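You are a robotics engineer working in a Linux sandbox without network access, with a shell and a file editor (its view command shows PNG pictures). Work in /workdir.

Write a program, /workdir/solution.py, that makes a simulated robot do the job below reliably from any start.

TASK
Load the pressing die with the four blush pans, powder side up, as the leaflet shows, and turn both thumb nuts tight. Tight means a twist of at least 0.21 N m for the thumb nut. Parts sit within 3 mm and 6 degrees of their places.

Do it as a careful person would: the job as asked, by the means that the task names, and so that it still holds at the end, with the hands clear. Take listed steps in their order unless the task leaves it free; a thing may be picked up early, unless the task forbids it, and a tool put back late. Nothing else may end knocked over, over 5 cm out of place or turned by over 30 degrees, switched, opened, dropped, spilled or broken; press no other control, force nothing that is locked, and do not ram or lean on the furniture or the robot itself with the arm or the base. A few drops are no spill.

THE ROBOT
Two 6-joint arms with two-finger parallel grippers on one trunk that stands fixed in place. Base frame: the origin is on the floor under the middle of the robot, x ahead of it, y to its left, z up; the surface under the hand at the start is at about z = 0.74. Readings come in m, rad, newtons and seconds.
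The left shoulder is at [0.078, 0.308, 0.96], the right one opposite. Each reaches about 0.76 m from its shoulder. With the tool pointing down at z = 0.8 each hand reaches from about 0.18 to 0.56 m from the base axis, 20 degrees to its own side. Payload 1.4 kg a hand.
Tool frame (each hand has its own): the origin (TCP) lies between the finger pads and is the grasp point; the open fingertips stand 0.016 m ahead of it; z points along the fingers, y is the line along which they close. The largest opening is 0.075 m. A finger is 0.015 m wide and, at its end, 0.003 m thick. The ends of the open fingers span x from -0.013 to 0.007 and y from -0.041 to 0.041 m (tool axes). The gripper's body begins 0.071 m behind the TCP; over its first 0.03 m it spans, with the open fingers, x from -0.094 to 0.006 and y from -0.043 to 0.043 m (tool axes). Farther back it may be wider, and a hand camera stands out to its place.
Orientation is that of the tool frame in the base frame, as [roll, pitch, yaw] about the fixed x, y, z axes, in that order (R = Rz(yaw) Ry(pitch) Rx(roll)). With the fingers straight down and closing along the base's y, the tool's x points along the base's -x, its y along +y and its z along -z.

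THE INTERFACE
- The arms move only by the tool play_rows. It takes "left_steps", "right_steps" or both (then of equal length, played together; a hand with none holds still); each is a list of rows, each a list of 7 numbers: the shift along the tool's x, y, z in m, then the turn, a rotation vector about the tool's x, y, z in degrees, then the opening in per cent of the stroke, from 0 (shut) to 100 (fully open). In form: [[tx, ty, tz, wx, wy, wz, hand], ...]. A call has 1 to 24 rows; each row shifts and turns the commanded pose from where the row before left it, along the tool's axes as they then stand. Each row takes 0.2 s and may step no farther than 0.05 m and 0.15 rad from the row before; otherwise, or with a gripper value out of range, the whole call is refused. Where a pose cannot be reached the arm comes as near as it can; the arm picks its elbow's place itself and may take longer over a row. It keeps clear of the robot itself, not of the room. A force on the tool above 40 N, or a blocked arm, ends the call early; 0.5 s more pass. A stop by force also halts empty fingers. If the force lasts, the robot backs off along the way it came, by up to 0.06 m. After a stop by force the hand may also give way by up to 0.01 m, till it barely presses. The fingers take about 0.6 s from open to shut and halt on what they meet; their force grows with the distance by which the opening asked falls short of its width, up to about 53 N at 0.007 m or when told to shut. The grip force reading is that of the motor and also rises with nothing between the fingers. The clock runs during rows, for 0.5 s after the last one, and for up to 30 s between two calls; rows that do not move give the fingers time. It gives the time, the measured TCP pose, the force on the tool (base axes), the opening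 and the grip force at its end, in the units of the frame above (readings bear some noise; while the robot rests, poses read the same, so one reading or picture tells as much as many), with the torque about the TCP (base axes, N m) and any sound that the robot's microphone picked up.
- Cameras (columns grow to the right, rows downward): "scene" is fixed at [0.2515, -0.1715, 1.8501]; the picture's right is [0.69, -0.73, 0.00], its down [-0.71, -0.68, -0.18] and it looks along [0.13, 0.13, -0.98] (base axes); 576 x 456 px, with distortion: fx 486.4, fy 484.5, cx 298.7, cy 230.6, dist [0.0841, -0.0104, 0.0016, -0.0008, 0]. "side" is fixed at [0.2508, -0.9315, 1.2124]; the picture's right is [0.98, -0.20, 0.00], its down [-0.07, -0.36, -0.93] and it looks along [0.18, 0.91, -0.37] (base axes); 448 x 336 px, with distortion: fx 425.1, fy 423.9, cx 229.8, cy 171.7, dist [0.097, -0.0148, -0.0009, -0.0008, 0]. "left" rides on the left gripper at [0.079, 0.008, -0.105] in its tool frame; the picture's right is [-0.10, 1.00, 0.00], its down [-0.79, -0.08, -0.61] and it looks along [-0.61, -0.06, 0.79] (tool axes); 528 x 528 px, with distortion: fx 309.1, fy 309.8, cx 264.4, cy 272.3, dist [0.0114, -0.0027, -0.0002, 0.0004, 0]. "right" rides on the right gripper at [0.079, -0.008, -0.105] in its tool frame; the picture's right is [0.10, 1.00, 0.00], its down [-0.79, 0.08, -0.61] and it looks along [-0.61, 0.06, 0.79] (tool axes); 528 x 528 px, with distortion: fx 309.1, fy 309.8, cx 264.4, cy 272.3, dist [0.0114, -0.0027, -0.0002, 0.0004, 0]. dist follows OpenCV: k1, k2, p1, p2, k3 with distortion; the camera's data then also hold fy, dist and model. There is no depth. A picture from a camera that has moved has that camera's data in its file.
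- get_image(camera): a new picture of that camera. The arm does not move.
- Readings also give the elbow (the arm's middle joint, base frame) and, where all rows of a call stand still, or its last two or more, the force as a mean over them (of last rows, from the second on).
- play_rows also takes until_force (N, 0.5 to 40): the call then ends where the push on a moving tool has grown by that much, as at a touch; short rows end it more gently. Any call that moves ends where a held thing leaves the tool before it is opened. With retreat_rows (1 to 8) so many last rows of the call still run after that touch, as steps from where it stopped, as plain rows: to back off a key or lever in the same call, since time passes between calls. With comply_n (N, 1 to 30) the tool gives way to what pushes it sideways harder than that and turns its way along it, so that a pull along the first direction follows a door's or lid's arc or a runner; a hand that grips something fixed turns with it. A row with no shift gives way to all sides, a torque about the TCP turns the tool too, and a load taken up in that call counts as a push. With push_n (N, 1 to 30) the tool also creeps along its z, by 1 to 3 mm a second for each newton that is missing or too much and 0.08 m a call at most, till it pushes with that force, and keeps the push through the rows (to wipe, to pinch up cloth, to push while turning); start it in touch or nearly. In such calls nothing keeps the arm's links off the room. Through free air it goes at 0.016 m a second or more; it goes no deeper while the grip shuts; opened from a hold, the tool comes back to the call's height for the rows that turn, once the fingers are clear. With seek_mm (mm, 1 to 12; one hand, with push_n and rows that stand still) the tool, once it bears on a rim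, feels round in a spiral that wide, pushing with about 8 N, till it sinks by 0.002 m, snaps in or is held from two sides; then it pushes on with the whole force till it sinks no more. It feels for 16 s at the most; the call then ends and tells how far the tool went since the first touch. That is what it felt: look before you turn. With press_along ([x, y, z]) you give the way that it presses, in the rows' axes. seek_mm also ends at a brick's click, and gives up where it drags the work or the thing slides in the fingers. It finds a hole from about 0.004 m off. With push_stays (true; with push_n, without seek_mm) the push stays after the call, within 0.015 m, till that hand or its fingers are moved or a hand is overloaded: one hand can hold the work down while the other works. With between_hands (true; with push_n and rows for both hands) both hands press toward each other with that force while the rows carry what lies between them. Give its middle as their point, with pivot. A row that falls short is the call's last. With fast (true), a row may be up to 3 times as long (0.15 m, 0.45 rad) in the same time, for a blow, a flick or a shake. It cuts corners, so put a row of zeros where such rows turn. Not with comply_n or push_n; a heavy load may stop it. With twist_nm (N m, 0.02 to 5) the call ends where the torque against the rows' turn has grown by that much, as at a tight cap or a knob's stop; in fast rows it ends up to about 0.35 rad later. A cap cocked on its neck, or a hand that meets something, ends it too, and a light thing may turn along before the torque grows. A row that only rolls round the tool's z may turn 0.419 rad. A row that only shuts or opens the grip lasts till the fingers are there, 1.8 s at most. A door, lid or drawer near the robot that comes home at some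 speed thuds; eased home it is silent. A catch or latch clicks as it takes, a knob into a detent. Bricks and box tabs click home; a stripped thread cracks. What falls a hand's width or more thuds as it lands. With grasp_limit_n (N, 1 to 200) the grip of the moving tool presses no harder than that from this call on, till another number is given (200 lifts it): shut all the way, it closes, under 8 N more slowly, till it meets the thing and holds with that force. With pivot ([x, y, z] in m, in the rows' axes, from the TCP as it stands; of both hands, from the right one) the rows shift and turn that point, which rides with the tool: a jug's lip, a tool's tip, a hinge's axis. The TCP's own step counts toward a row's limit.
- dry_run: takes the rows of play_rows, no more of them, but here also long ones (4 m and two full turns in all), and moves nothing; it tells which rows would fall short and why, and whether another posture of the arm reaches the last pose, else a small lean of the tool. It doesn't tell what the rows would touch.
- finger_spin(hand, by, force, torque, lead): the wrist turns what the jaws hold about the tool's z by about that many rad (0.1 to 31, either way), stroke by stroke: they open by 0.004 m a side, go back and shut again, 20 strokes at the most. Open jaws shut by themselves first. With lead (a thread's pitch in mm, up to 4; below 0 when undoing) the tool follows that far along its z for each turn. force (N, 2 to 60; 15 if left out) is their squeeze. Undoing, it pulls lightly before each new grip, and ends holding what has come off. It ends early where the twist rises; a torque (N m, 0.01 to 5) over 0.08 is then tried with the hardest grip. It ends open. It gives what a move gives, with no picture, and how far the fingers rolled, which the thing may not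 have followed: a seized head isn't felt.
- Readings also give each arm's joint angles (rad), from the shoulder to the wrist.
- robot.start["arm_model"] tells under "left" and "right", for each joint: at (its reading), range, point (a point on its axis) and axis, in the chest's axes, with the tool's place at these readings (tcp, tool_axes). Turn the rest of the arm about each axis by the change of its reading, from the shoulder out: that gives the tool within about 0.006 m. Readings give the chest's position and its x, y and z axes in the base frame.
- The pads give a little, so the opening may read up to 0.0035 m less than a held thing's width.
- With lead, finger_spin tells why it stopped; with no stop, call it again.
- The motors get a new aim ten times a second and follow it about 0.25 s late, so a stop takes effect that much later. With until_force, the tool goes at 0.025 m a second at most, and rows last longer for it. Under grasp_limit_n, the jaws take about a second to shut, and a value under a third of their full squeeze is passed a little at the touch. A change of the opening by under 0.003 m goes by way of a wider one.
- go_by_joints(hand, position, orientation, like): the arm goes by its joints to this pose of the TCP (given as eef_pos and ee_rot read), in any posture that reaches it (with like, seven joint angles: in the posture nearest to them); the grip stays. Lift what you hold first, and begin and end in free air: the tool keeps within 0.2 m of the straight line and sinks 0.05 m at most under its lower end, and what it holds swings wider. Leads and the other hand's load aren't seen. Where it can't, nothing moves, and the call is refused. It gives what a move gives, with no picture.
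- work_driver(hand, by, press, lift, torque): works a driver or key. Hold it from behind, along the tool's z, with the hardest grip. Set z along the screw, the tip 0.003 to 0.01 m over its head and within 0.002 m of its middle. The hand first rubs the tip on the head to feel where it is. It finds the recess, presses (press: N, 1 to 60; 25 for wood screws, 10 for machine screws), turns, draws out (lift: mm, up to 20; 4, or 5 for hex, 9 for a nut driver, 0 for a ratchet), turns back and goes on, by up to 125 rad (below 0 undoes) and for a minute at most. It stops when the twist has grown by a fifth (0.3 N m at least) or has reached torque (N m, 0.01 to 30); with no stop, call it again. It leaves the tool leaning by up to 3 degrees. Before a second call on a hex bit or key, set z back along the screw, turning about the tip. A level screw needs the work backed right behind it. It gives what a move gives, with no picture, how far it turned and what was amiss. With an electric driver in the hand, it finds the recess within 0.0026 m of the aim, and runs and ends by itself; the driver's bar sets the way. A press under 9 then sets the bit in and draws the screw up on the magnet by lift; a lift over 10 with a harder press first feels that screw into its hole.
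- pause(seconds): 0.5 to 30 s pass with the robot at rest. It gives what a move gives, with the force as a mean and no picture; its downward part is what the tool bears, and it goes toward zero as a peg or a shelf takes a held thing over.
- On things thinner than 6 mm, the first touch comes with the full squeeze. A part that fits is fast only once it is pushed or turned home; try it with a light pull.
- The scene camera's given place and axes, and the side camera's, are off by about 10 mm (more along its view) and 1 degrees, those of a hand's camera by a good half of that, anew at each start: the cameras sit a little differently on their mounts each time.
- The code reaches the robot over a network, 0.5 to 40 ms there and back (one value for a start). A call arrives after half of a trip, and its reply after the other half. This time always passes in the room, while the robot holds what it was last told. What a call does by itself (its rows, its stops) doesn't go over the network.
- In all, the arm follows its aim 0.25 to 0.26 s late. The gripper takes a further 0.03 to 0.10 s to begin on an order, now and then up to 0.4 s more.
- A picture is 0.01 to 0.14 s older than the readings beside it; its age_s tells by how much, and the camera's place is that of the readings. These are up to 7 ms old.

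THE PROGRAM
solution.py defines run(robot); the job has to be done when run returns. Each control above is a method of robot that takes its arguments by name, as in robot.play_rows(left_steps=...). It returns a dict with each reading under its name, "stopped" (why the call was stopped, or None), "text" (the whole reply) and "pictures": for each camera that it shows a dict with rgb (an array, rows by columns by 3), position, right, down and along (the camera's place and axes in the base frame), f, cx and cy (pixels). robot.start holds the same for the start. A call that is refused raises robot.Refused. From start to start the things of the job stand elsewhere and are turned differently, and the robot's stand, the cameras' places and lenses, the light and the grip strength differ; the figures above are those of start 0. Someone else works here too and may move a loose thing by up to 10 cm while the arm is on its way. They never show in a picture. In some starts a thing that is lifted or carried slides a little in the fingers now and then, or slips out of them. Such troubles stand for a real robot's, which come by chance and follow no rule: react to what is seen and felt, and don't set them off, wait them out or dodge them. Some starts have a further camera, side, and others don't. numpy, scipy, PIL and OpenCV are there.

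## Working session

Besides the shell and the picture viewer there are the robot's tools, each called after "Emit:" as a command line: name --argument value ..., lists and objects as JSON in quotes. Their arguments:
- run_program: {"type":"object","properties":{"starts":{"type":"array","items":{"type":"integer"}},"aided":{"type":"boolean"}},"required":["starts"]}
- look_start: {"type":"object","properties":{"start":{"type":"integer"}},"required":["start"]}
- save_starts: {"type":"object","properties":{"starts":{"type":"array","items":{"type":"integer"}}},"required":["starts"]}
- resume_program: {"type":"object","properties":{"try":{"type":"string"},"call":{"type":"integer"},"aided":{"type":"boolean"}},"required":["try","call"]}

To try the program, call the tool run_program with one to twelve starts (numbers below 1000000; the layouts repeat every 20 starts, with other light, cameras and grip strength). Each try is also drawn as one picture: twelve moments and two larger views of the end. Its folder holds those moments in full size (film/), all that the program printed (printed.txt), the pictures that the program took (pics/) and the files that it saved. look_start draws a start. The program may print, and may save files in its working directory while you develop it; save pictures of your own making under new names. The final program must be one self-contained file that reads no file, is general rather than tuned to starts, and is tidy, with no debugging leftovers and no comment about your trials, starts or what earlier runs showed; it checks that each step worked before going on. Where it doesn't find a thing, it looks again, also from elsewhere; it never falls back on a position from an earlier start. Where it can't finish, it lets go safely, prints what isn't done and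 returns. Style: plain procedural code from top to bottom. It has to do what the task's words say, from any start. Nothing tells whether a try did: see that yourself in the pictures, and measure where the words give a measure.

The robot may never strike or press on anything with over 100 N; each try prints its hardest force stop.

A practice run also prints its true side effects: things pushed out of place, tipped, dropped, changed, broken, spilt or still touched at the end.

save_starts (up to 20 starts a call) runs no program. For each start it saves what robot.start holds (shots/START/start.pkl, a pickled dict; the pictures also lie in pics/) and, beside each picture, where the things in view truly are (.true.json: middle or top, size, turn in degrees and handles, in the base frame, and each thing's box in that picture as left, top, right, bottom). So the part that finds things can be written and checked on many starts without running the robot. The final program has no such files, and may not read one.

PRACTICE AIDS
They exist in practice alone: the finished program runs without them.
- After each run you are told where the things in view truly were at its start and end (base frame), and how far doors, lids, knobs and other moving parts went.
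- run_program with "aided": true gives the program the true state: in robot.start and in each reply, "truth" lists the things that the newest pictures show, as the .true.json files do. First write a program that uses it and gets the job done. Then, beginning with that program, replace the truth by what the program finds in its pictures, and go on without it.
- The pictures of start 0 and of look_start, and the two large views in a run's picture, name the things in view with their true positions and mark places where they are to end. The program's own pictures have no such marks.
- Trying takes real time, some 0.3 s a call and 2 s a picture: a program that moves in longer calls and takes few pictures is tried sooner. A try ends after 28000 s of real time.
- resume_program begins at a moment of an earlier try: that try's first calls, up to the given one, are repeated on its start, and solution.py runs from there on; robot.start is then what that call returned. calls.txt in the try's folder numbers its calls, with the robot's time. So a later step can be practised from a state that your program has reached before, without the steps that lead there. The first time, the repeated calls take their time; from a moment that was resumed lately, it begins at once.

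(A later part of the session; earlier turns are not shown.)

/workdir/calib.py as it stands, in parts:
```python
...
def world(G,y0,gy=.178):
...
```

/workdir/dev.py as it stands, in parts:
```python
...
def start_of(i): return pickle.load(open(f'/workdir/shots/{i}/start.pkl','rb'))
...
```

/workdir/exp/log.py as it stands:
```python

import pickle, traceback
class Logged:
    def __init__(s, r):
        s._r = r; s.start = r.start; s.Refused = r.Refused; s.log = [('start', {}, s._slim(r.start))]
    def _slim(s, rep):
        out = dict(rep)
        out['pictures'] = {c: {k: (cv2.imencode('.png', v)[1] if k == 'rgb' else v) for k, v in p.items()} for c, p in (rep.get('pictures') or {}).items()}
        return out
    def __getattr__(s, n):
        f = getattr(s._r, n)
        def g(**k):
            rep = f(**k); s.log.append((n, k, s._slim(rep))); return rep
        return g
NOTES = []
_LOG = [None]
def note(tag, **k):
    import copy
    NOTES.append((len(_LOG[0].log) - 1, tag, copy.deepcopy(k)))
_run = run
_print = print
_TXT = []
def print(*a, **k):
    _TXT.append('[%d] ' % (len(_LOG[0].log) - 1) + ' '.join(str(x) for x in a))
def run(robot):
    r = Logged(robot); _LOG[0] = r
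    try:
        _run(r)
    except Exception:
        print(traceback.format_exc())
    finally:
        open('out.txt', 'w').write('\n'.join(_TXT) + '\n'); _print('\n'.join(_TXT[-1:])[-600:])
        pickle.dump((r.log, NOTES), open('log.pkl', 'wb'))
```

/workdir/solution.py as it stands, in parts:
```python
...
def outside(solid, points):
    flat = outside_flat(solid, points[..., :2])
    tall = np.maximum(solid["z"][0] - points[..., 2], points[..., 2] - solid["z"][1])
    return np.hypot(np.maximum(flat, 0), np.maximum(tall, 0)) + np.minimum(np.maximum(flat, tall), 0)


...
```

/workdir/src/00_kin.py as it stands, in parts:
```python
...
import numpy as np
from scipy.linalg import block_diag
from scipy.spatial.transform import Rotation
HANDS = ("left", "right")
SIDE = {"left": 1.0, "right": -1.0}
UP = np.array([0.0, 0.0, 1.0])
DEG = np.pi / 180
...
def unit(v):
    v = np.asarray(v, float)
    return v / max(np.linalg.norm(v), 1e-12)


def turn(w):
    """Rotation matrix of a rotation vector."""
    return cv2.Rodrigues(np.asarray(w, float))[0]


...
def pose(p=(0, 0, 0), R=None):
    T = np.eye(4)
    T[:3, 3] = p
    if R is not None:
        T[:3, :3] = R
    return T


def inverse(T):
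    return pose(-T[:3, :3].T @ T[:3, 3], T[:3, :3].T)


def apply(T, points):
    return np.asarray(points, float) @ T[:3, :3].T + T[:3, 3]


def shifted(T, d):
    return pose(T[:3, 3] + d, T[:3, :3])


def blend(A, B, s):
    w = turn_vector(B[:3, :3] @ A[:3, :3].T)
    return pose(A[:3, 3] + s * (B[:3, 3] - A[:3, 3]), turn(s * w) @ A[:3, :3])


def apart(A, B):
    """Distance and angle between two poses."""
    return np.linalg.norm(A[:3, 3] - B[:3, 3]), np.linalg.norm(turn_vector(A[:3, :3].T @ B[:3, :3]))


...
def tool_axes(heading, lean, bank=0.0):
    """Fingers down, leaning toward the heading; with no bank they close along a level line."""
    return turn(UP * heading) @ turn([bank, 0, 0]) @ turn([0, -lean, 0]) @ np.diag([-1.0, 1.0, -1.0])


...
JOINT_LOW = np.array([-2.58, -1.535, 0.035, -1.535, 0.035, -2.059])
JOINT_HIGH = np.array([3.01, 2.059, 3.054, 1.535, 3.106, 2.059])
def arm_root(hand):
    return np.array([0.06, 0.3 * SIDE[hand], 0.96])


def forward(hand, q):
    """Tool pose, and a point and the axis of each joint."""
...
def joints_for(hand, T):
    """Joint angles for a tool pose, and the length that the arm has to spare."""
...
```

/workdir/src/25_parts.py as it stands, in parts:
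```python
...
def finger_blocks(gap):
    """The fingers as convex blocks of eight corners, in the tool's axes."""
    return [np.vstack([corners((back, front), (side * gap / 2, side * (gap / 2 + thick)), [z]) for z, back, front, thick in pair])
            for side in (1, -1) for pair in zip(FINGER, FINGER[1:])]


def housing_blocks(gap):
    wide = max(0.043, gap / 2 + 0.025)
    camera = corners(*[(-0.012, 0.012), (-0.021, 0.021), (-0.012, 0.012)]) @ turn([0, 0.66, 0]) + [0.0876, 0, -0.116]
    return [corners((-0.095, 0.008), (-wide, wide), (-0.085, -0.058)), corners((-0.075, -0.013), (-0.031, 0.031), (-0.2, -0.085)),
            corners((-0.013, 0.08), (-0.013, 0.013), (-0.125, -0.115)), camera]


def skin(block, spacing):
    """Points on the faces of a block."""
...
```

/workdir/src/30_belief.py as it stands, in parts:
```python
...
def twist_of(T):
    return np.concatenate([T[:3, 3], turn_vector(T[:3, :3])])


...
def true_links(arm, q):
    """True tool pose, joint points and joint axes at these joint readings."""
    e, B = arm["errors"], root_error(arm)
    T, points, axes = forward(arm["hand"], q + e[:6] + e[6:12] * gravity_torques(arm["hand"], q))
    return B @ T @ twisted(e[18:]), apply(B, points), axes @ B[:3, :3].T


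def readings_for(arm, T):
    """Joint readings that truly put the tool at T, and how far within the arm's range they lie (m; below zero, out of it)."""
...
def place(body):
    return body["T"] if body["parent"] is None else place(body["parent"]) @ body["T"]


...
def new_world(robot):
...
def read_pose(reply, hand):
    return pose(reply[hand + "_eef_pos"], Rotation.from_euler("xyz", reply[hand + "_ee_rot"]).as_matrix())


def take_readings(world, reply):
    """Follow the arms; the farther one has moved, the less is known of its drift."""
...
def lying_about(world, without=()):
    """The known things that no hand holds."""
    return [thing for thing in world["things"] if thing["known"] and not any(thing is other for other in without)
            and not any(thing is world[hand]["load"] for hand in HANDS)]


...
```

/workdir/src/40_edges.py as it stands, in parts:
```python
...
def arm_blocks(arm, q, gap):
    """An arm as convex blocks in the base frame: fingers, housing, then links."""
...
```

View /workdir/tmp/a.png

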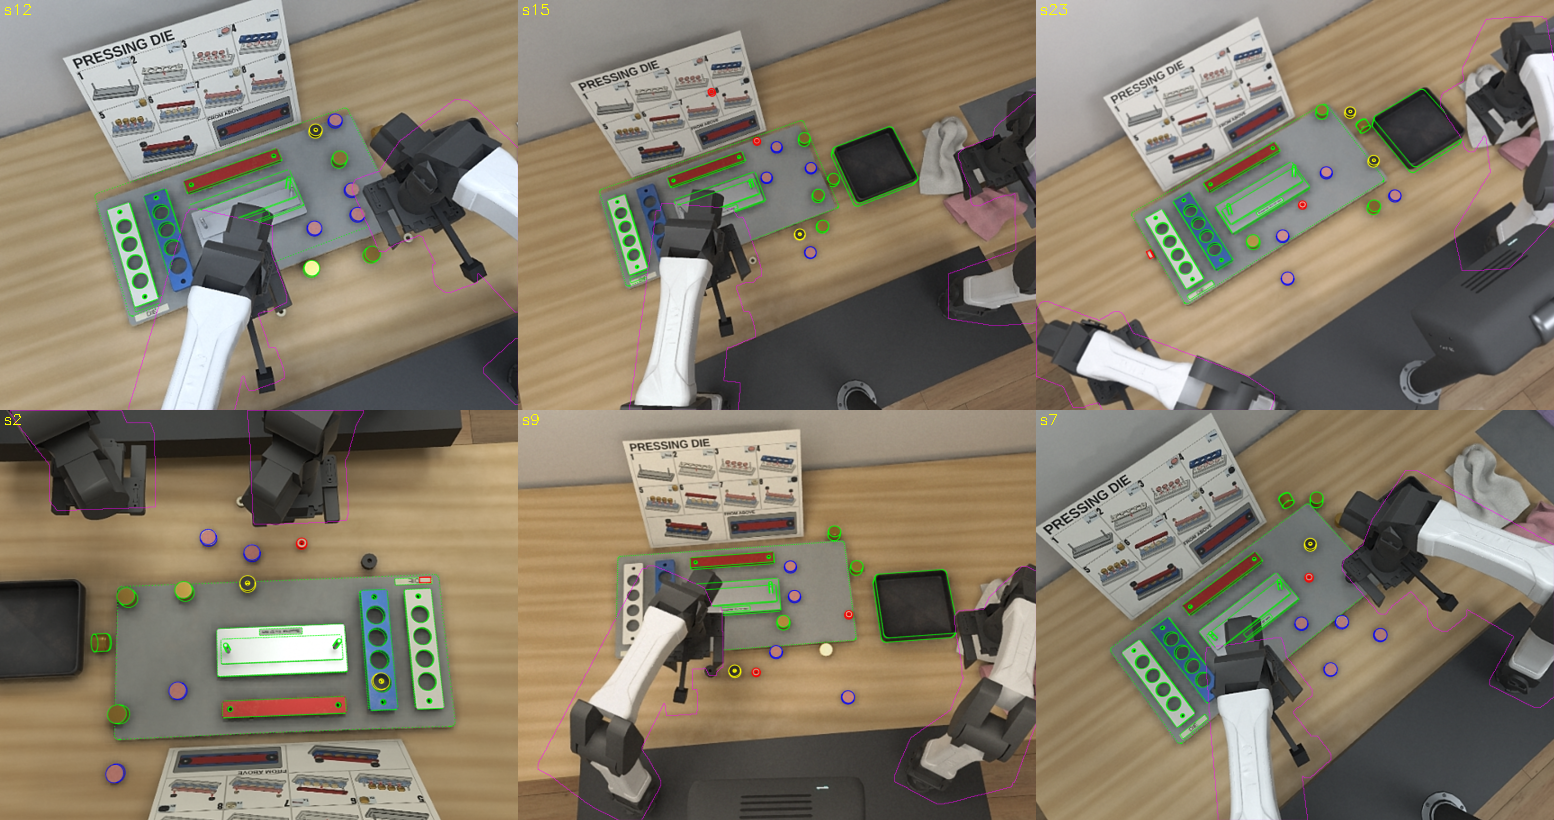

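```bash
cd /workdir && cat > src/50_motion.py <<'EOF'
# ---------------------------------------------------------------- moving the arms

FRICTION_BAND = np.array([0.008, 0.012, 0.016, 0.016, 0.01, 0.01])


def gripper_points(gap):
    blocks = finger_blocks(gap)
    return np.vstack([skin(block, 0.004 if k % 5 < 2 else 0.012) for k, block in enumerate(blocks)]
                     + [skin(block, 0.01) for block in housing_blocks(gap)])


def room(world, points, without=(), floor=True):
    """Least distance of points from the things about, the leaflet behind the board, the robot's stand and (if floor) table and board."""
    behind = apply(inverse(place(world["board"])), points) - [0.163, 0, 0]
    least = min(np.maximum(0.35 * behind[:, 2] - behind[:, 0], np.abs(behind[:, 1]) - 0.215).min() if world["board"]["known"] else 1.0,
                np.maximum(points[:, 0] - 0.14, points[:, 2] - 0.9).min(), points[:, 2].min() - TABLE if floor else 1.0, 0.04)
    points = points[points[:, 2] < 0.93]
    for thing in lying_about(world, without):
        if floor or thing["kind"] != "board":
            local = apply(inverse(place(thing)), points)
            local = local[(np.abs(local[:, :2]) < HALF[thing["kind"]][:2] + max(least, 0)).all(1)]
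            if len(local):
                least = min(least, *(outside(solid, local).min() for solid in SHAPES[thing["kind"]]))
    return least


def between_arms(world, hand, points):
    """Least distance of points from the other arm."""
    other = world[HANDS[hand == "left"]]
    cloud = np.vstack([skin(block, 0.025) for block in arm_blocks(other, other["q"], other["gap"])])
    if other["load"] is not None:
        cloud = np.vstack([cloud, apply(place(other["load"]), SURFACE[other["load"]["kind"]])])
    return cKDTree(cloud).query(points, distance_upper_bound=0.1)[0].min()


def play(world, hand, path, hold=0, **options):
    """Lead an arm's aim through joint readings; gives why it was stopped, or None."""
    arm = world[hand]
    poses = [arm["aim"]]
    for T in [forward(hand, q)[0] for q in path]:
        distance, angle = apart(poses[-1], T)
        count = int(max(distance / 0.048, angle / 0.145)) + 1
        poses += [blend(poses[-1], T, (k + 1) / count) for k in range(count)]
    poses += poses[-1:] * hold
    for first in range(0, len(poses) - 1, 24):
        part = poses[first:first + 25]
        steps = [twist_of(inverse(A) @ B) for A, B in zip(part, part[1:])]
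        rows = [[*map(float, step[:3]), *map(float, step[3:] / DEG), arm["opening"]] for step in steps]
        reply = world["robot"].play_rows(**{hand + "_steps": rows}, **options)
        take_readings(world, reply)
        arm["aim"] = part[-1]
        if reply["stopped"]:
            print("stopped", reply["stopped"][:100])  #dbg
            line = [blend(A, B, s) for A, B in zip(part, part[1:]) for s in np.linspace(0, 1, 12)]
            arm["aim"] = min(line, key=lambda T: apart(T, arm["read"])[0]) if "row's line" in reply["stopped"] else arm["read"]
            return reply["stopped"]
    return None


def aimed_joints(arm):
    return joints_for(arm["hand"], arm["aim"])[0]


def glide(world, hand, T, step=0.008, hold=0, **options):
    """Move the tool in a straight line to the true pose T."""
    arm = world[hand]
    A = true_links(arm, aimed_joints(arm))[0]
    distance, angle = apart(A, T)
    count = int(max(distance, angle / 6) / step) + 1
    return play(world, hand, [readings_for(arm, blend(A, T, (k + 1) / count))[0] for k in range(count)], hold, **options)


def correct(world, hand, T, share=1.0, step=0.002, **options):
    """Move the aim by what the tool lacks to the true pose T, so that the joints' friction is made up for."""
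    arm = world[hand]
    change = share * (readings_for(arm, T)[0] - arm["q"])
    count = int(share * apart(arm["T"], T)[0] / step) + 2
    return play(world, hand, [aimed_joints(arm) + change * (k + 1) / count for k in range(count)], **options)


def settle(world, hand, T, within=0.0007, tries=5):
    for _ in range(tries):
        if apart(world[hand]["T"], T)[0] < within or apart(world[hand]["aim"], world[hand]["read"])[0] > 0.007:
            break
        correct(world, hand, T, 0.8)


def swing_path(hand, stops, pace):
    """Joint readings along the stops, starting and ending gently."""
    stops = np.array(stops)
    dense = np.vstack([stops[:1]] + [np.linspace(a, b, 13)[1:] for a, b in zip(stops, stops[1:])])
    poses = [forward(hand, q)[0] for q in dense]
    length = np.cumsum([0] + [max(np.array(apart(A, B)) / [1, 3]) + 1e-9 for A, B in zip(poses, poses[1:])])
    count = int(length[-1] / pace) + 3
    speed = np.minimum(np.minimum(np.arange(count), np.arange(count)[::-1]) + 0.7, 2.7)
    return np.column_stack([np.interp(length[-1] * np.cumsum(speed) / speed.sum(), length, joint) for joint in dense.T])


def raised(arm, T, z):
    """Joint readings for a pose lifted to this height, drawn toward the shoulder as far as the reach needs."""
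    inward = unit((arm_root(arm["hand"]) - T[:3, 3]) * [1, 1, 0])
    for back in np.arange(0, 0.2, 0.005):
        q, spare = readings_for(arm, shifted(T, UP * max(z - T[2, 3], 0) + back * inward))
        if spare > 0:
            return q
    return np.clip(readings_for(arm, shifted(T, UP * max(z - T[2, 3], 0)))[0], JOINT_LOW + [0.05, 0.05, 0.55, 0.05, 0.05, 0.05], JOINT_HIGH - 0.05)


def travel(world, hand, T):
    """Take the tool to the true pose T by the lowest way that is clear; False if there is none, or the arm was stopped."""
    arm = world[hand]
    load, start, goal = arm["load"], aimed_joints(arm), raised(arm, T, 0)
    points = gripper_points(max(arm["gap"], arm["opening"] * STROKE / 100))[::2]
    if load is not None:
        points = np.vstack([points, apply(load["T"], SURFACE[load["kind"]][::2])])
    ends = [true_links(arm, q)[0] for q in (arm["q"], goal)]
    at_ends = [room(world, apply(E, points)) for E in ends]
    for z in (0, 0.8, 0.82, 0.85, 0.88, 0.91, 0.95, 1.0):
        stops = [start, raised(arm, ends[0], z), raised(arm, ends[1], z), goal]
        poses = [true_links(arm, q)[0] for q in swing_path(hand, stops, 0.012)]
        needed = [min(0.016, *(free - 0.002 + 0.15 * apart(E, P)[0] for free, E in zip(at_ends, ends))) for P in poses]
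        if all(room(world, apply(P, points)) > need for P, need in zip(poses, needed)):
            path = swing_path(hand, stops, 0.04 if load is None else 0.025)
            swept = [skin(block, 0.04) for q in path[::2] for block in arm_blocks(arm, q, arm["gap"])[-7:]]
            if between_arms(world, hand, np.vstack(swept + [apply(P, points[::20]) for P in poses])) > 0.02:
                stopped = play(world, hand, path, hold=2)
                if not stopped:
                    arm["aim"] = forward(hand, arm["q"] + np.clip(aimed_joints(arm) - arm["q"], -FRICTION_BAND, FRICTION_BAND))[0]
                return not stopped
    print("no way", hand, T[:3, 3], at_ends)  #dbg
    return False


def set_opening(world, hand, gap):
    world[hand]["opening"] = float(np.clip(100 * gap / STROKE, 0, 100))


def open_to(world, hand, gap, **options):
    set_opening(world, hand, gap)
    play(world, hand, [], hold=4, **options)


def park(world, hand):
    """Swing an arm out to its side, clear of the other one and of the scene camera's view."""
    T = pose([0.2, 0.54 * SIDE[hand], 1.0], tool_axes(50 * DEG * SIDE[hand], 0))
    return apart(world[hand]["T"], T)[0] < 0.04 or travel(world, hand, T)


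EOF
cat > src/55_look.py <<'EOF'
# ---------------------------------------------------------------- looking

# Tool poses from which a hand's camera overlooks its side of the table: x, y, z, heading, lean, opening.
OUTLOOKS = [(0.44, 0.16, 0.94, -10, 12, 0.075), (0.48, 0.3, 0.92, -35, 20, 0.04), (0.53, 0.22, 0.91, 0, 28, 0.015),
            (0.44, 0.02, 0.91, 25, 22, 0.075), (0.3, 0.14, 0.94, -10, 0, 0.015)]


def outlook(hand, k):
    x, y, z, heading, lean, gap = OUTLOOKS[k]
    return pose([x, y * SIDE[hand], z], tool_axes(heading * DEG * SIDE[hand], lean * DEG)), gap


EOF
sed -i 's/^from scipy.linalg import block_diag/from scipy.linalg import block_diag\nfrom scipy.spatial import cKDTree/' src/00_kin.py
cat > exp/e5.py <<'EOF'
def run(robot):
    w=new_world(robot)
    for h in HANDS: print(park(w,h))
    robot.get_image(camera='scene')
    for h in HANDS:
        for k in range(5):
            T,g=outlook(h,k);set_opening(w,h,g);print(readings_for(w[h],T)[1],travel(w,h,T));robot.get_image(camera=h)
        park(w,h)
EOF
cat src/*.py exp/e5.py exp/log.py > solution.py
cat > tmp/t.py <<'EOF'
exec(open('/workdir/dev.py').read())
class R(Fake):
    def __init__(s,st): s.start=st;s.T={h:read_pose(st,h) for h in HANDS}
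    def play_rows(s,**k):
        r=dict(s.start);r['stopped']=None
        for h in HANDS:
            for row in k.get(h+'_steps',[]): s.T[h]=s.T[h]@pose(row[:3],turn(np.array(row[3:6])*DEG))
            r[h+'_eef_pos']=s.T[h][:3,3];r[h+'_ee_rot']=Rotation.from_matrix(s.T[h][:3,:3]).as_euler('xyz')
        print({a:len(b) for a,b in k.items()},end='');return r
    def get_image(s,**k):pass
exec(open('exp/e5.py').read());t=time.time();run(R(start_of(12)));print(time.time()-t)
EOF
OMP_NUM_THREADS=1 python3 tmp/t.py
```

```text
{'left_steps': 17}True
{'right_steps': 15}True
{'left_steps': 17}0.06995834661977043 True
{'left_steps': 8}0.09082837383186053 True
{'left_steps': 10}0.08417708759493811 True
{'left_steps': 10}0.03901941913695411 True
{'left_steps': 11}0.0623956396651325 True
{'left_steps': 16}{'right_steps': 17}0.06995834661977043 True
{'right_steps': 8}0.09082837383186053 True
{'right_steps': 10}0.08417708759493811 True
{'right_steps': 10}0.03901941913695411 True
{'right_steps': 11}0.0623956396651325 True
{'right_steps': 16}0.7464120388031006
```

Emit:
run_program --starts '[2,3,5,7,9,12,13,15,19,23]'

```text
start 2: the program ran to its end; ended at 44 s after 25 calls; force stops 0; side effects: none; picture: runs/008_start2/film.png
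truly, at the start (base frame, m): nest plate middle [0.55, 0.352, 0.763], turned 0.0 degrees; guide plate middle [0.55, 0.268, 0.767], turned 0.0 degrees; pressure bar middle [0.65, 0.09, 0.766], turned -90.0 degrees; blush pan middle [0.752, -0.216, 0.745], turned 113.0 degrees; brass punch middle [0.65, -0.207, 0.765], turned 180.0 degrees; blush pan middle [0.346, 0.041, 0.745], turned 113.0 degrees; brass punch middle [0.433, -0.196, 0.765], turned -147.0 degrees; blush pan middle [0.312, -0.043, 0.745], turned -14.0 degrees; brass punch middle [0.425, -0.089, 0.765], turned -112.0 degrees; blush pan middle [0.612, -0.103, 0.757], turned 45.0 degrees; brass punch middle [0.515, -0.246, 0.756], turned 1.0 degrees; thrust collar middle [0.238, 0.024, 0.745], turned -7.0 degrees; thrust collar middle [0.33, 0.14, 0.745], turned 43.0 degrees; thumb nut middle [0.414, 0.031, 0.76], turned 57.0 degrees; thumb nut middle [0.375, 0.268, 0.748], turned -169.0 degrees; die base middle [0.545, 0.09, 0.797], turned -90.0 degrees
truly, at the end (base frame, m): nest plate middle [0.55, 0.352, 0.763], turned 0.0 degrees; guide plate middle [0.55, 0.268, 0.767], turned 0.0 degrees; pressure bar middle [0.65, 0.09, 0.766], turned -90.0 degrees; blush pan middle [0.752, -0.216, 0.745], turned 113.0 degrees; brass punch middle [0.65, -0.207, 0.765], turned 180.0 degrees; blush pan middle [0.346, 0.041, 0.745], turned 113.0 degrees; brass punch middle [0.433, -0.196, 0.765], turned -147.0 degrees; blush pan middle [0.312, -0.043, 0.745], turned -14.0 degrees; brass punch middle [0.425, -0.089, 0.765], turned -112.0 degrees; blush pan middle [0.612, -0.103, 0.757], turned 45.0 degrees; brass punch middle [0.515, -0.246, 0.756], turned 1.0 degrees; thrust collar middle [0.238, 0.024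, 0.745], turned -7.0 degrees; thrust collar middle [0.33, 0.14, 0.745], turned 43.0 degrees; thumb nut middle [0.414, 0.031, 0.76], turned 57.0 degrees; thumb nut middle [0.375, 0.268, 0.748], turned -169.0 degrees; pink face cloth middle [0.256, -0.615, 0.761], its own corners [[0.233, -0.526, 0.743], [0.288, -0.619, 0.743], [0.258, -0.723, 0.743], [0.162, -0.572, 0.743]], 33% lying open
[23] 0.0623956396651325 True

start 3: the program ran to its end; ended at 43 s after 25 calls; force stops 0; side effects: none; picture: runs/008_start3/film.png
truly, at the start (base frame, m): nest plate middle [0.55, 0.302, 0.763], turned 0.0 degrees; guide plate middle [0.55, 0.218, 0.767], turned 0.0 degrees; pressure bar middle [0.65, 0.04, 0.766], turned -90.0 degrees; blush pan middle [0.425, 0.055, 0.757], turned -160.0 degrees; brass punch middle [0.45, 0.127, 0.765], turned -72.0 degrees; blush pan middle [0.359, -0.256, 0.745], turned -82.0 degrees; brass punch middle [0.576, -0.305, 0.756], turned 1.0 degrees; blush pan middle [0.513, -0.14, 0.757], turned 90.0 degrees; brass punch middle [0.361, -0.187, 0.753], turned 71.0 degrees; blush pan middle [0.327, 0.103, 0.745], turned -138.0 degrees; brass punch middle [0.672, -0.233, 0.765], turned -103.0 degrees; thrust collar middle [0.573, 0.36, 0.749], turned -7.0 degrees; thrust collar middle [0.469, -0.035, 0.757], turned -15.0 degrees; thumb nut middle [0.468, -0.263, 0.76], turned 92.0 degrees; thumb nut middle [0.634, -0.303, 0.748], turned 135.0 degrees; pink face cloth middle [0.256, -0.665, 0.761], its own corners [[0.233, -0.576, 0.743], [0.288, -0.669, 0.743], [0.258, -0.773, 0.743], [0.162, -0.622, 0.743]], 33% lying open
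truly, at the end (base frame, m): nest plate middle [0.55, 0.302, 0.763], turned 0.0 degrees; guide plate middle [0.55, 0.218, 0.767], turned 0.0 degrees; pressure bar middle [0.65, 0.04, 0.766], turned -90.0 degrees; blush pan middle [0.425, 0.055, 0.757], turned -160.0 degrees; brass punch middle [0.45, 0.127, 0.765], turned -72.0 degrees; blush pan middle [0.359, -0.256, 0.745], turned -82.0 degrees; brass punch middle [0.576, -0.305, 0.756], turned 1.0 degrees; blush pan middle [0.513, -0.14, 0.757], turned 90.0 degrees; brass punch middle [0.361, -0.187, 0.753], turned 71.0 degrees; blush pan middle [0.327, 0.103, 0.745], turned -138.0 degrees; brass punch middle [0.672, -0.233, 0.765], turned -103.0 degrees; thrust collar middle [0.573, 0.36, 0.749], turned -7.0 degrees; thrust collar middle [0.469, -0.035, 0.757], turned -15.0 degrees; thumb nut middle [0.468, -0.263, 0.76], turned 92.0 degrees; thumb nut middle [0.634, -0.303, 0.748], turned 135.0 degrees; pink face cloth middle [0.256, -0.665, 0.761], its own corners [[0.233, -0.576, 0.743], [0.288, -0.669, 0.743], [0.258, -0.773, 0.743], [0.162, -0.622, 0.743]], 33% lying open
[23] 0.0623956396651325 True

start 5: the program ran to its end; ended at 42 s after 25 calls; force stops 0; side effects: none; picture: runs/008_start5/film.png
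truly, at the start (base frame, m): nest plate middle [0.55, 0.402, 0.763], turned 0.0 degrees; guide plate middle [0.55, 0.318, 0.767], turned 0.0 degrees; pressure bar middle [0.65, 0.14, 0.766], turned -90.0 degrees; blush pan middle [0.27, -0.005, 0.745], turned 173.0 degrees; brass punch middle [0.446, 0.182, 0.765], turned -152.0 degrees; blush pan middle [0.315, 0.073, 0.745], turned -18.0 degrees; brass punch middle [0.7, -0.198, 0.756], turned 12.0 degrees; blush pan middle [0.312, -0.097, 0.745], turned 34.0 degrees; brass punch middle [0.681, -0.016, 0.765], turned 2.0 degrees; blush pan middle [0.568, -0.18, 0.752], turned -179.0 degrees; brass punch middle [0.445, 0.01, 0.765], turned 74.0 degrees; thrust collar middle [0.331, 0.013, 0.745], turned -88.0 degrees; thrust collar middle [0.295, 0.263, 0.745], turned -10.0 degrees; thumb nut middle [0.393, 0.125, 0.751], turned 67.0 degrees; thumb nut middle [0.442, -0.18, 0.754], turned -179.0 degrees; pink face cloth middle [0.256, -0.565, 0.761], its own corners [[0.233, -0.476, 0.743], [0.288, -0.569, 0.743], [0.258, -0.673, 0.743], [0.162, -0.522, 0.743]], 33% lying open
truly, at the end (base frame, m): nest plate middle [0.55, 0.402, 0.763], turned 0.0 degrees; guide plate middle [0.55, 0.318, 0.767], turned 0.0 degrees; pressure bar middle [0.65, 0.14, 0.766], turned -90.0 degrees; blush pan middle [0.27, -0.005, 0.745], turned 173.0 degrees; brass punch middle [0.446, 0.182, 0.765], turned -152.0 degrees; blush pan middle [0.315, 0.073, 0.745], turned -18.0 degrees; brass punch middle [0.7, -0.198, 0.756], turned 12.0 degrees; blush pan middle [0.312, -0.097, 0.745], turned 34.0 degrees; brass punch middle [0.681, -0.016, 0.765], turned 2.0 degrees; blush pan middle [0.568, -0.18, 0.752], turned -179.0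 degrees; brass punch middle [0.445, 0.01, 0.765], turned 74.0 degrees; thrust collar middle [0.331, 0.013, 0.745], turned -88.0 degrees; thrust collar middle [0.295, 0.263, 0.745], turned -10.0 degrees; thumb nut middle [0.393, 0.125, 0.751], turned 67.0 degrees; thumb nut middle [0.442, -0.18, 0.754], turned -179.0 degrees; pink face cloth middle [0.256, -0.565, 0.761], its own corners [[0.233, -0.476, 0.743], [0.288, -0.569, 0.743], [0.258, -0.673, 0.743], [0.162, -0.522, 0.743]], 33% lying open
[23] 0.0623956396651325 True

start 7: the program ran to its end; ended at 44 s after 25 calls; force stops 0; side effects: none; picture: runs/008_start7/film.png
truly, at the start (base frame, m): nest plate middle [0.55, 0.302, 0.763], turned 0.0 degrees; guide plate middle [0.55, 0.218, 0.767], turned 0.0 degrees; pressure bar middle [0.65, 0.04, 0.766], turned -90.0 degrees; blush pan middle [0.449, -0.045, 0.757], turned 57.0 degrees; brass punch middle [0.396, -0.295, 0.753], turned -124.0 degrees; blush pan middle [0.391, -0.124, 0.751], turned 1.0 degrees; brass punch middle [0.598, -0.3, 0.753], turned 1.0 degrees; blush pan middle [0.319, -0.028, 0.745], turned 60.0 degrees; brass punch middle [0.732, -0.226, 0.756], turned -98.0 degrees; blush pan middle [0.307, -0.178, 0.745], turned -22.0 degrees; brass punch middle [0.684, -0.289, 0.753], turned 43.0 degrees; thrust collar middle [0.364, 0.085, 0.745], turned 4.0 degrees; thrust collar middle [0.529, -0.135, 0.757], turned 2.0 degrees; thumb nut middle [0.462, -0.217, 0.76], turned -49.0 degrees; thumb nut middle [0.594, -0.193, 0.76], turned -70.0 degrees; die base middle [0.545, 0.04, 0.797], turned -90.0 degrees
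truly, at the end (base frame, m): nest plate middle [0.55, 0.302, 0.763], turned 0.0 degrees; guide plate middle [0.55, 0.218, 0.767], turned 0.0 degrees; pressure bar middle [0.65, 0.04, 0.766], turned -90.0 degrees; blush pan middle [0.449, -0.045, 0.757], turned 57.0 degrees; brass punch middle [0.396, -0.295, 0.753], turned -124.0 degrees; blush pan middle [0.391, -0.124, 0.751], turned 1.0 degrees; brass punch middle [0.598, -0.3, 0.753], turned 1.0 degrees; blush pan middle [0.319, -0.028, 0.745], turned 60.0 degrees; brass punch middle [0.732, -0.226, 0.756], turned -98.0 degrees; blush pan middle [0.307, -0.178, 0.745], turned -22.0 degrees; brass punch middle [0.684, -0.289, 0.753], turned 43.0 degrees; thrust collar middle [0.364, 0.085, 0.745], turned 4.0 degrees; thrust collar middle [0.529, -0.135, 0.757], turned 2.0 degrees; thumb nut middle [0.462, -0.217, 0.76], turned -49.0 degrees; thumb nut middle [0.594, -0.193, 0.76], turned -70.0 degrees; pink face cloth middle [0.256, -0.665, 0.761], its own corners [[0.233, -0.576, 0.743], [0.288, -0.669, 0.743], [0.258, -0.773, 0.743], [0.162, -0.622, 0.743]], 33% lying open
[23] 0.0623956396651325 True

start 9: the program ran to its end; ended at 43 s after 25 calls; force stops 0; side effects: none; picture: runs/008_start9/film.png
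truly, at the start (base frame, m): nest plate middle [0.55, 0.352, 0.763], turned 0.0 degrees; guide plate middle [0.55, 0.268, 0.767], turned 0.0 degrees; pressure bar middle [0.65, 0.09, 0.766], turned -90.0 degrees; blush pan middle [0.393, -0.008, 0.751], turned 156.0 degrees; brass punch middle [0.606, -0.24, 0.753], turned -50.0 degrees; blush pan middle [0.261, -0.179, 0.745], turned -128.0 degrees; brass punch middle [0.463, -0.033, 0.765], turned 32.0 degrees; blush pan middle [0.537, -0.068, 0.757], turned 139.0 degrees; brass punch middle [0.713, -0.191, 0.757], turned 78.0 degrees; blush pan middle [0.623, -0.064, 0.757], turned 177.0 degrees; brass punch middle [0.387, -0.135, 0.758], turned 162.0 degrees; thrust collar middle [0.343, 0.046, 0.745], turned 96.0 degrees; thrust collar middle [0.474, -0.204, 0.757], turned 129.0 degrees; thumb nut middle [0.349, 0.099, 0.748], turned -73.0 degrees; thumb nut middle [0.354, 0.16, 0.748], turned 77.0 degrees; pink face cloth middle [0.256, -0.615, 0.761], its own corners [[0.233, -0.526, 0.743], [0.288, -0.619, 0.743], [0.258, -0.723, 0.743], [0.162, -0.572, 0.743]], 33% lying open
truly, at the end (base frame, m): nest plate middle [0.55, 0.352, 0.763], turned 0.0 degrees; guide plate middle [0.55, 0.268, 0.767], turned 0.0 degrees; pressure bar middle [0.65, 0.09, 0.766], turned -90.0 degrees; blush pan middle [0.393, -0.008, 0.751], turned 156.0 degrees; brass punch middle [0.606, -0.24, 0.753], turned -50.0 degrees; blush pan middle [0.261, -0.179, 0.745], turned -128.0 degrees; brass punch middle [0.463, -0.033, 0.765], turned 32.0 degrees; blush pan middle [0.537, -0.068, 0.757], turned 139.0 degrees; brass punch middle [0.713, -0.191, 0.757], turned 78.0 degrees; blush pan middle [0.623, -0.064, 0.757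], turned 177.0 degrees; brass punch middle [0.387, -0.135, 0.758], turned 162.0 degrees; thrust collar middle [0.343, 0.046, 0.745], turned 96.0 degrees; thrust collar middle [0.474, -0.204, 0.757], turned 129.0 degrees; thumb nut middle [0.349, 0.099, 0.748], turned -73.0 degrees; thumb nut middle [0.354, 0.16, 0.748], turned 77.0 degrees; pink face cloth middle [0.256, -0.615, 0.761], its own corners [[0.233, -0.526, 0.743], [0.288, -0.619, 0.743], [0.258, -0.723, 0.743], [0.162, -0.572, 0.743]], 33% lying open
[23] 0.0623956396651325 True

start 12: the program ran to its end; ended at 44 s after 25 calls; force stops 0; side effects: none; picture: runs/008_start12/film.png
truly, at the start (base frame, m): nest plate middle [0.55, 0.302, 0.763], turned 0.0 degrees; guide plate middle [0.55, 0.218, 0.767], turned 0.0 degrees; pressure bar middle [0.65, 0.04, 0.766], turned -90.0 degrees; blush pan middle [0.463, -0.081, 0.757], turned -129.0 degrees; brass punch middle [0.387, -0.042, 0.756], turned -99.0 degrees; blush pan middle [0.516, -0.192, 0.757], turned 4.0 degrees; brass punch middle [0.367, -0.173, 0.753], turned 64.0 degrees; blush pan middle [0.459, -0.181, 0.757], turned 126.0 degrees; brass punch middle [0.59, -0.193, 0.765], turned -57.0 degrees; blush pan middle [0.687, -0.225, 0.757], turned 6.0 degrees; brass punch middle [0.621, -0.305, 0.756], turned -180.0 degrees; thrust collar middle [0.325, 0.05, 0.745], turned 113.0 degrees; thrust collar middle [0.374, -0.263, 0.745], turned 151.0 degrees; thumb nut middle [0.677, -0.171, 0.76], turned 41.0 degrees; thumb nut middle [0.412, 0.083, 0.76], turned 154.0 degrees; die base middle [0.545, 0.04, 0.797], turned -90.0 degrees
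truly, at the end (base frame, m): nest plate middle [0.55, 0.302, 0.763], turned 0.0 degrees; guide plate middle [0.55, 0.218, 0.767], turned 0.0 degrees; pressure bar middle [0.65, 0.04, 0.766], turned -90.0 degrees; blush pan middle [0.463, -0.081, 0.757], turned -129.0 degrees; brass punch middle [0.387, -0.042, 0.756], turned -99.0 degrees; blush pan middle [0.516, -0.192, 0.757], turned 4.0 degrees; brass punch middle [0.367, -0.173, 0.753], turned 64.0 degrees; blush pan middle [0.459, -0.181, 0.757], turned 126.0 degrees; brass punch middle [0.59, -0.193, 0.765], turned -57.0 degrees; blush pan middle [0.687, -0.225, 0.757], turned 6.0 degrees; brass punch middle [0.621, -0.305, 0.756], turned -180.0 degrees; thrust collar middle [0.325, 0.05, 0.745], turned 113.0 degrees; thrust collar middle [0.374, -0.263, 0.745], turned 151.0 degrees; thumb nut middle [0.677, -0.171, 0.76], turned 41.0 degrees; thumb nut middle [0.412, 0.083, 0.76], turned 154.0 degrees; pink face cloth middle [0.256, -0.665, 0.761], its own corners [[0.233, -0.576, 0.743], [0.288, -0.669, 0.743], [0.258, -0.773, 0.743], [0.162, -0.622, 0.743]], 33% lying open
[23] 0.0623956396651325 True

start 13: the program ran to its end; ended at 42 s after 25 calls; force stops 0; side effects: none; picture: runs/008_start13/film.png
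truly, at the start (base frame, m): nest plate middle [0.55, 0.302, 0.763], turned 0.0 degrees; guide plate middle [0.55, 0.218, 0.767], turned 0.0 degrees; pressure bar middle [0.65, 0.04, 0.766], turned -90.0 degrees; blush pan middle [0.475, -0.287, 0.745], turned 159.0 degrees; brass punch middle [0.387, -0.048, 0.753], turned 83.0 degrees; blush pan middle [0.667, -0.234, 0.757], turned 113.0 degrees; brass punch middle [0.495, -0.224, 0.765], turned 136.0 degrees; blush pan middle [0.574, -0.279, 0.752], turned -152.0 degrees; brass punch middle [0.389, -0.115, 0.758], turned -143.0 degrees; blush pan middle [0.445, 0.02, 0.757], turned -99.0 degrees; brass punch middle [0.681, -0.291, 0.753], turned 108.0 degrees; thrust collar middle [0.406, 0.249, 0.757], turned 32.0 degrees; thrust collar middle [0.327, 0.072, 0.745], turned -130.0 degrees; thumb nut middle [0.387, 0.078, 0.748], turned 178.0 degrees; thumb nut middle [0.392, 0.139, 0.754], turned 94.0 degrees; pink face cloth middle [0.256, -0.665, 0.761], its own corners [[0.233, -0.576, 0.743], [0.288, -0.669, 0.743], [0.258, -0.773, 0.743], [0.162, -0.622, 0.743]], 33% lying open
truly, at the end (base frame, m): nest plate middle [0.55, 0.302, 0.763], turned 0.0 degrees; guide plate middle [0.55, 0.218, 0.767], turned 0.0 degrees; pressure bar middle [0.65, 0.04, 0.766], turned -90.0 degrees; blush pan middle [0.475, -0.287, 0.745], turned 159.0 degrees; brass punch middle [0.387, -0.048, 0.753], turned 83.0 degrees; blush pan middle [0.667, -0.234, 0.757], turned 113.0 degrees; brass punch middle [0.495, -0.224, 0.765], turned 136.0 degrees; blush pan middle [0.574, -0.279, 0.752], turned -152.0 degrees; brass punch middle [0.389, -0.115, 0.758], turned -143.0 degrees; blush pan middle [0.445, 0.02, 0.757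], turned -99.0 degrees; brass punch middle [0.681, -0.291, 0.753], turned 108.0 degrees; thrust collar middle [0.406, 0.249, 0.757], turned 32.0 degrees; thrust collar middle [0.327, 0.072, 0.745], turned -130.0 degrees; thumb nut middle [0.387, 0.078, 0.748], turned 178.0 degrees; thumb nut middle [0.392, 0.139, 0.754], turned 94.0 degrees; pink face cloth middle [0.256, -0.665, 0.761], its own corners [[0.233, -0.576, 0.743], [0.288, -0.669, 0.743], [0.258, -0.773, 0.743], [0.162, -0.622, 0.743]], 33% lying open
[23] 0.0623956396651325 True

start 15: the program ran to its end; ended at 42 s after 25 calls; force stops 0; side effects: none; picture: runs/008_start15/film.png
truly, at the start (base frame, m): nest plate middle [0.55, 0.402, 0.763], turned 0.0 degrees; guide plate middle [0.55, 0.318, 0.767], turned 0.0 degrees; pressure bar middle [0.65, 0.14, 0.766], turned -90.0 degrees; blush pan middle [0.545, -0.146, 0.757], turned 39.0 degrees; brass punch middle [0.633, -0.161, 0.765], turned -100.0 degrees; blush pan middle [0.314, -0.048, 0.745], turned 0.0 degrees; brass punch middle [0.37, -0.107, 0.753], turned 32.0 degrees; blush pan middle [0.645, -0.077, 0.757], turned -24.0 degrees; brass punch middle [0.487, -0.192, 0.753], turned -154.0 degrees; blush pan middle [0.565, -0.013, 0.757], turned 67.0 degrees; brass punch middle [0.455, -0.13, 0.765], turned -163.0 degrees; thrust collar middle [0.353, 0.11, 0.745], turned 88.0 degrees; thrust collar middle [0.684, -0.028, 0.757], turned 99.0 degrees; thumb nut middle [0.394, 0.294, 0.751], turned -35.0 degrees; thumb nut middle [0.373, -0.04, 0.748], turned -12.0 degrees; pink face cloth middle [0.256, -0.565, 0.761], its own corners [[0.233, -0.476, 0.743], [0.288, -0.569, 0.743], [0.258, -0.673, 0.743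], [0.162, -0.522, 0.743]], 33% lying open
truly, at the end (base frame, m): nest plate middle [0.55, 0.402, 0.763], turned 0.0 degrees; guide plate middle [0.55, 0.318, 0.767], turned 0.0 degrees; pressure bar middle [0.65, 0.14, 0.766], turned -90.0 degrees; blush pan middle [0.545, -0.146, 0.757], turned 39.0 degrees; brass punch middle [0.633, -0.161, 0.765], turned -100.0 degrees; blush pan middle [0.314, -0.048, 0.745], turned 0.0 degrees; brass punch middle [0.37, -0.107, 0.753], turned 32.0 degrees; blush pan middle [0.645, -0.077, 0.757], turned -24.0 degrees; brass punch middle [0.487, -0.192, 0.753], turned -154.0 degrees; blush pan middle [0.565, -0.013, 0.757], turned 67.0 degrees; brass punch middle [0.455, -0.13, 0.765], turned -163.0 degrees; thrust collar middle [0.353, 0.11, 0.745], turned 88.0 degrees; thrust collar middle [0.684, -0.028, 0.757], turned 99.0 degrees; thumb nut middle [0.394, 0.294, 0.751], turned -35.0 degrees; thumb nut middle [0.373, -0.04, 0.748], turned -12.0 degrees; pink face cloth middle [0.256, -0.565, 0.761], its own corners [[0.233, -0.476, 0.743], [0.288, -0.569, 0.743], [0.258, -0.673, 0.743], [0.162, -0.522, 0.743]], 33% lying open
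[23] 0.0623956396651325 True

start 19: the program ran to its end; ended at 43 s after 25 calls; force stops 0; side effects: none; picture: runs/008_start19/film.png
truly, at the start (base frame, m): nest plate middle [0.55, 0.302, 0.763], turned 0.0 degrees; guide plate middle [0.55, 0.218, 0.767], turned 0.0 degrees; pressure bar middle [0.65, 0.04, 0.766], turned -90.0 degrees; blush pan middle [0.463, -0.242, 0.757], turned -98.0 degrees; brass punch middle [0.537, -0.288, 0.758], turned -145.0 degrees; blush pan middle [0.308, -0.093, 0.745], turned -156.0 degrees; brass punch middle [0.649, -0.257, 0.765], turned 1.0 degrees; blush pan middle [0.416, 0.015, 0.757], turned 81.0 degrees; brass punch middle [0.577, -0.146, 0.765], turned 76.0 degrees; blush pan middle [0.323, 0.11, 0.745], turned 53.0 degrees; brass punch middle [0.519, -0.211, 0.765], turned -43.0 degrees; thrust collar middle [0.39, 0.191, 0.749], turned -89.0 degrees; thrust collar middle [0.407, -0.219, 0.757], turned -29.0 degrees; thumb nut middle [0.352, -0.23, 0.748], turned 162.0 degrees; thumb nut middle [0.455, 0.067, 0.76], turned -46.0 degrees; die base middle [0.545, 0.04, 0.797], turned -90.0 degrees
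truly, at the end (base frame, m): nest plate middle [0.55, 0.302, 0.763], turned 0.0 degrees; guide plate middle [0.55, 0.218, 0.767], turned 0.0 degrees; pressure bar middle [0.65, 0.04, 0.766], turned -90.0 degrees; blush pan middle [0.463, -0.242, 0.757], turned -98.0 degrees; brass punch middle [0.537, -0.288, 0.758], turned -145.0 degrees; blush pan middle [0.308, -0.093, 0.745], turned -156.0 degrees; brass punch middle [0.649, -0.257, 0.765], turned 1.0 degrees; blush pan middle [0.416, 0.015, 0.757], turned 81.0 degrees; brass punch middle [0.577, -0.146, 0.765], turned 76.0 degrees; blush pan middle [0.323, 0.11, 0.745], turned 53.0 degrees; brass punch middle [0.519, -0.211, 0.765], turned -43.0 degrees; thrust collar middle [0.39, 0.191, 0.749], turned -89.0 degrees; thrust collar middle [0.407, -0.219, 0.757], turned -29.0 degrees; thumb nut middle [0.352, -0.23, 0.748], turned 162.0 degrees; thumb nut middle [0.455, 0.067, 0.76], turned -46.0 degrees; pink face cloth middle [0.256, -0.665, 0.761], its own corners [[0.233, -0.576, 0.743], [0.288, -0.669, 0.743], [0.258, -0.773, 0.743], [0.162, -0.622, 0.743]], 33% lying open
[23] 0.0623956396651325 True

start 23: the program ran to its end; ended at 42 s after 25 calls; force stops 0; side effects: none; picture: runs/008_start23/film.png
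truly, at the start (base frame, m): nest plate middle [0.55, 0.302, 0.763], turned 0.0 degrees; guide plate middle [0.55, 0.218, 0.767], turned 0.0 degrees; pressure bar middle [0.65, 0.04, 0.766], turned -90.0 degrees; blush pan middle [0.425, 0.055, 0.757], turned -160.0 degrees; brass punch middle [0.45, 0.127, 0.765], turned -72.0 degrees; blush pan middle [0.359, -0.256, 0.745], turned -82.0 degrees; brass punch middle [0.576, -0.305, 0.756], turned 1.0 degrees; blush pan middle [0.513, -0.14, 0.757], turned 90.0 degrees; brass punch middle [0.361, -0.187, 0.753], turned 71.0 degrees; blush pan middle [0.327, 0.103, 0.745], turned -138.0 degrees; brass punch middle [0.672, -0.233, 0.765], turned -103.0 degrees; thrust collar middle [0.573, 0.36, 0.749], turned -7.0 degrees; thrust collar middle [0.469, -0.035, 0.757], turned -15.0 degrees; thumb nut middle [0.468, -0.263, 0.76], turned 92.0 degrees; thumb nut middle [0.634, -0.303, 0.748], turned 135.0 degrees; pink face cloth middle [0.256, -0.665, 0.761], its own corners [[0.233, -0.576, 0.743], [0.288, -0.669, 0.743], [0.258, -0.773, 0.743], [0.162, -0.622, 0.743]], 33% lying open
truly, at the end (base frame, m): nest plate middle [0.55, 0.302, 0.763], turned 0.0 degrees; guide plate middle [0.55, 0.218, 0.767], turned 0.0 degrees; pressure bar middle [0.65, 0.04, 0.766], turned -90.0 degrees; blush pan middle [0.425, 0.055, 0.757], turned -160.0 degrees; brass punch middle [0.45, 0.127, 0.765], turned -72.0 degrees; blush pan middle [0.359, -0.256, 0.745], turned -82.0 degrees; brass punch middle [0.576, -0.305, 0.756], turned 1.0 degrees; blush pan middle [0.513, -0.14, 0.757], turned 90.0 degrees; brass punch middle [0.361, -0.187, 0.753], turned 71.0 degrees; blush pan middle [0.327, 0.103, 0.745], turned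 -138.0 degrees; brass punch middle [0.672, -0.233, 0.765], turned -103.0 degrees; thrust collar middle [0.573, 0.36, 0.749], turned -7.0 degrees; thrust collar middle [0.469, -0.035, 0.757], turned -15.0 degrees; thumb nut middle [0.468, -0.263, 0.76], turned 92.0 degrees; thumb nut middle [0.634, -0.303, 0.748], turned 135.0 degrees; pink face cloth middle [0.256, -0.665, 0.761], its own corners [[0.233, -0.576, 0.743], [0.288, -0.669, 0.743], [0.258, -0.773, 0.743], [0.162, -0.622, 0.743]], 33% lying open
[23] 0.0623956396651325 True
```

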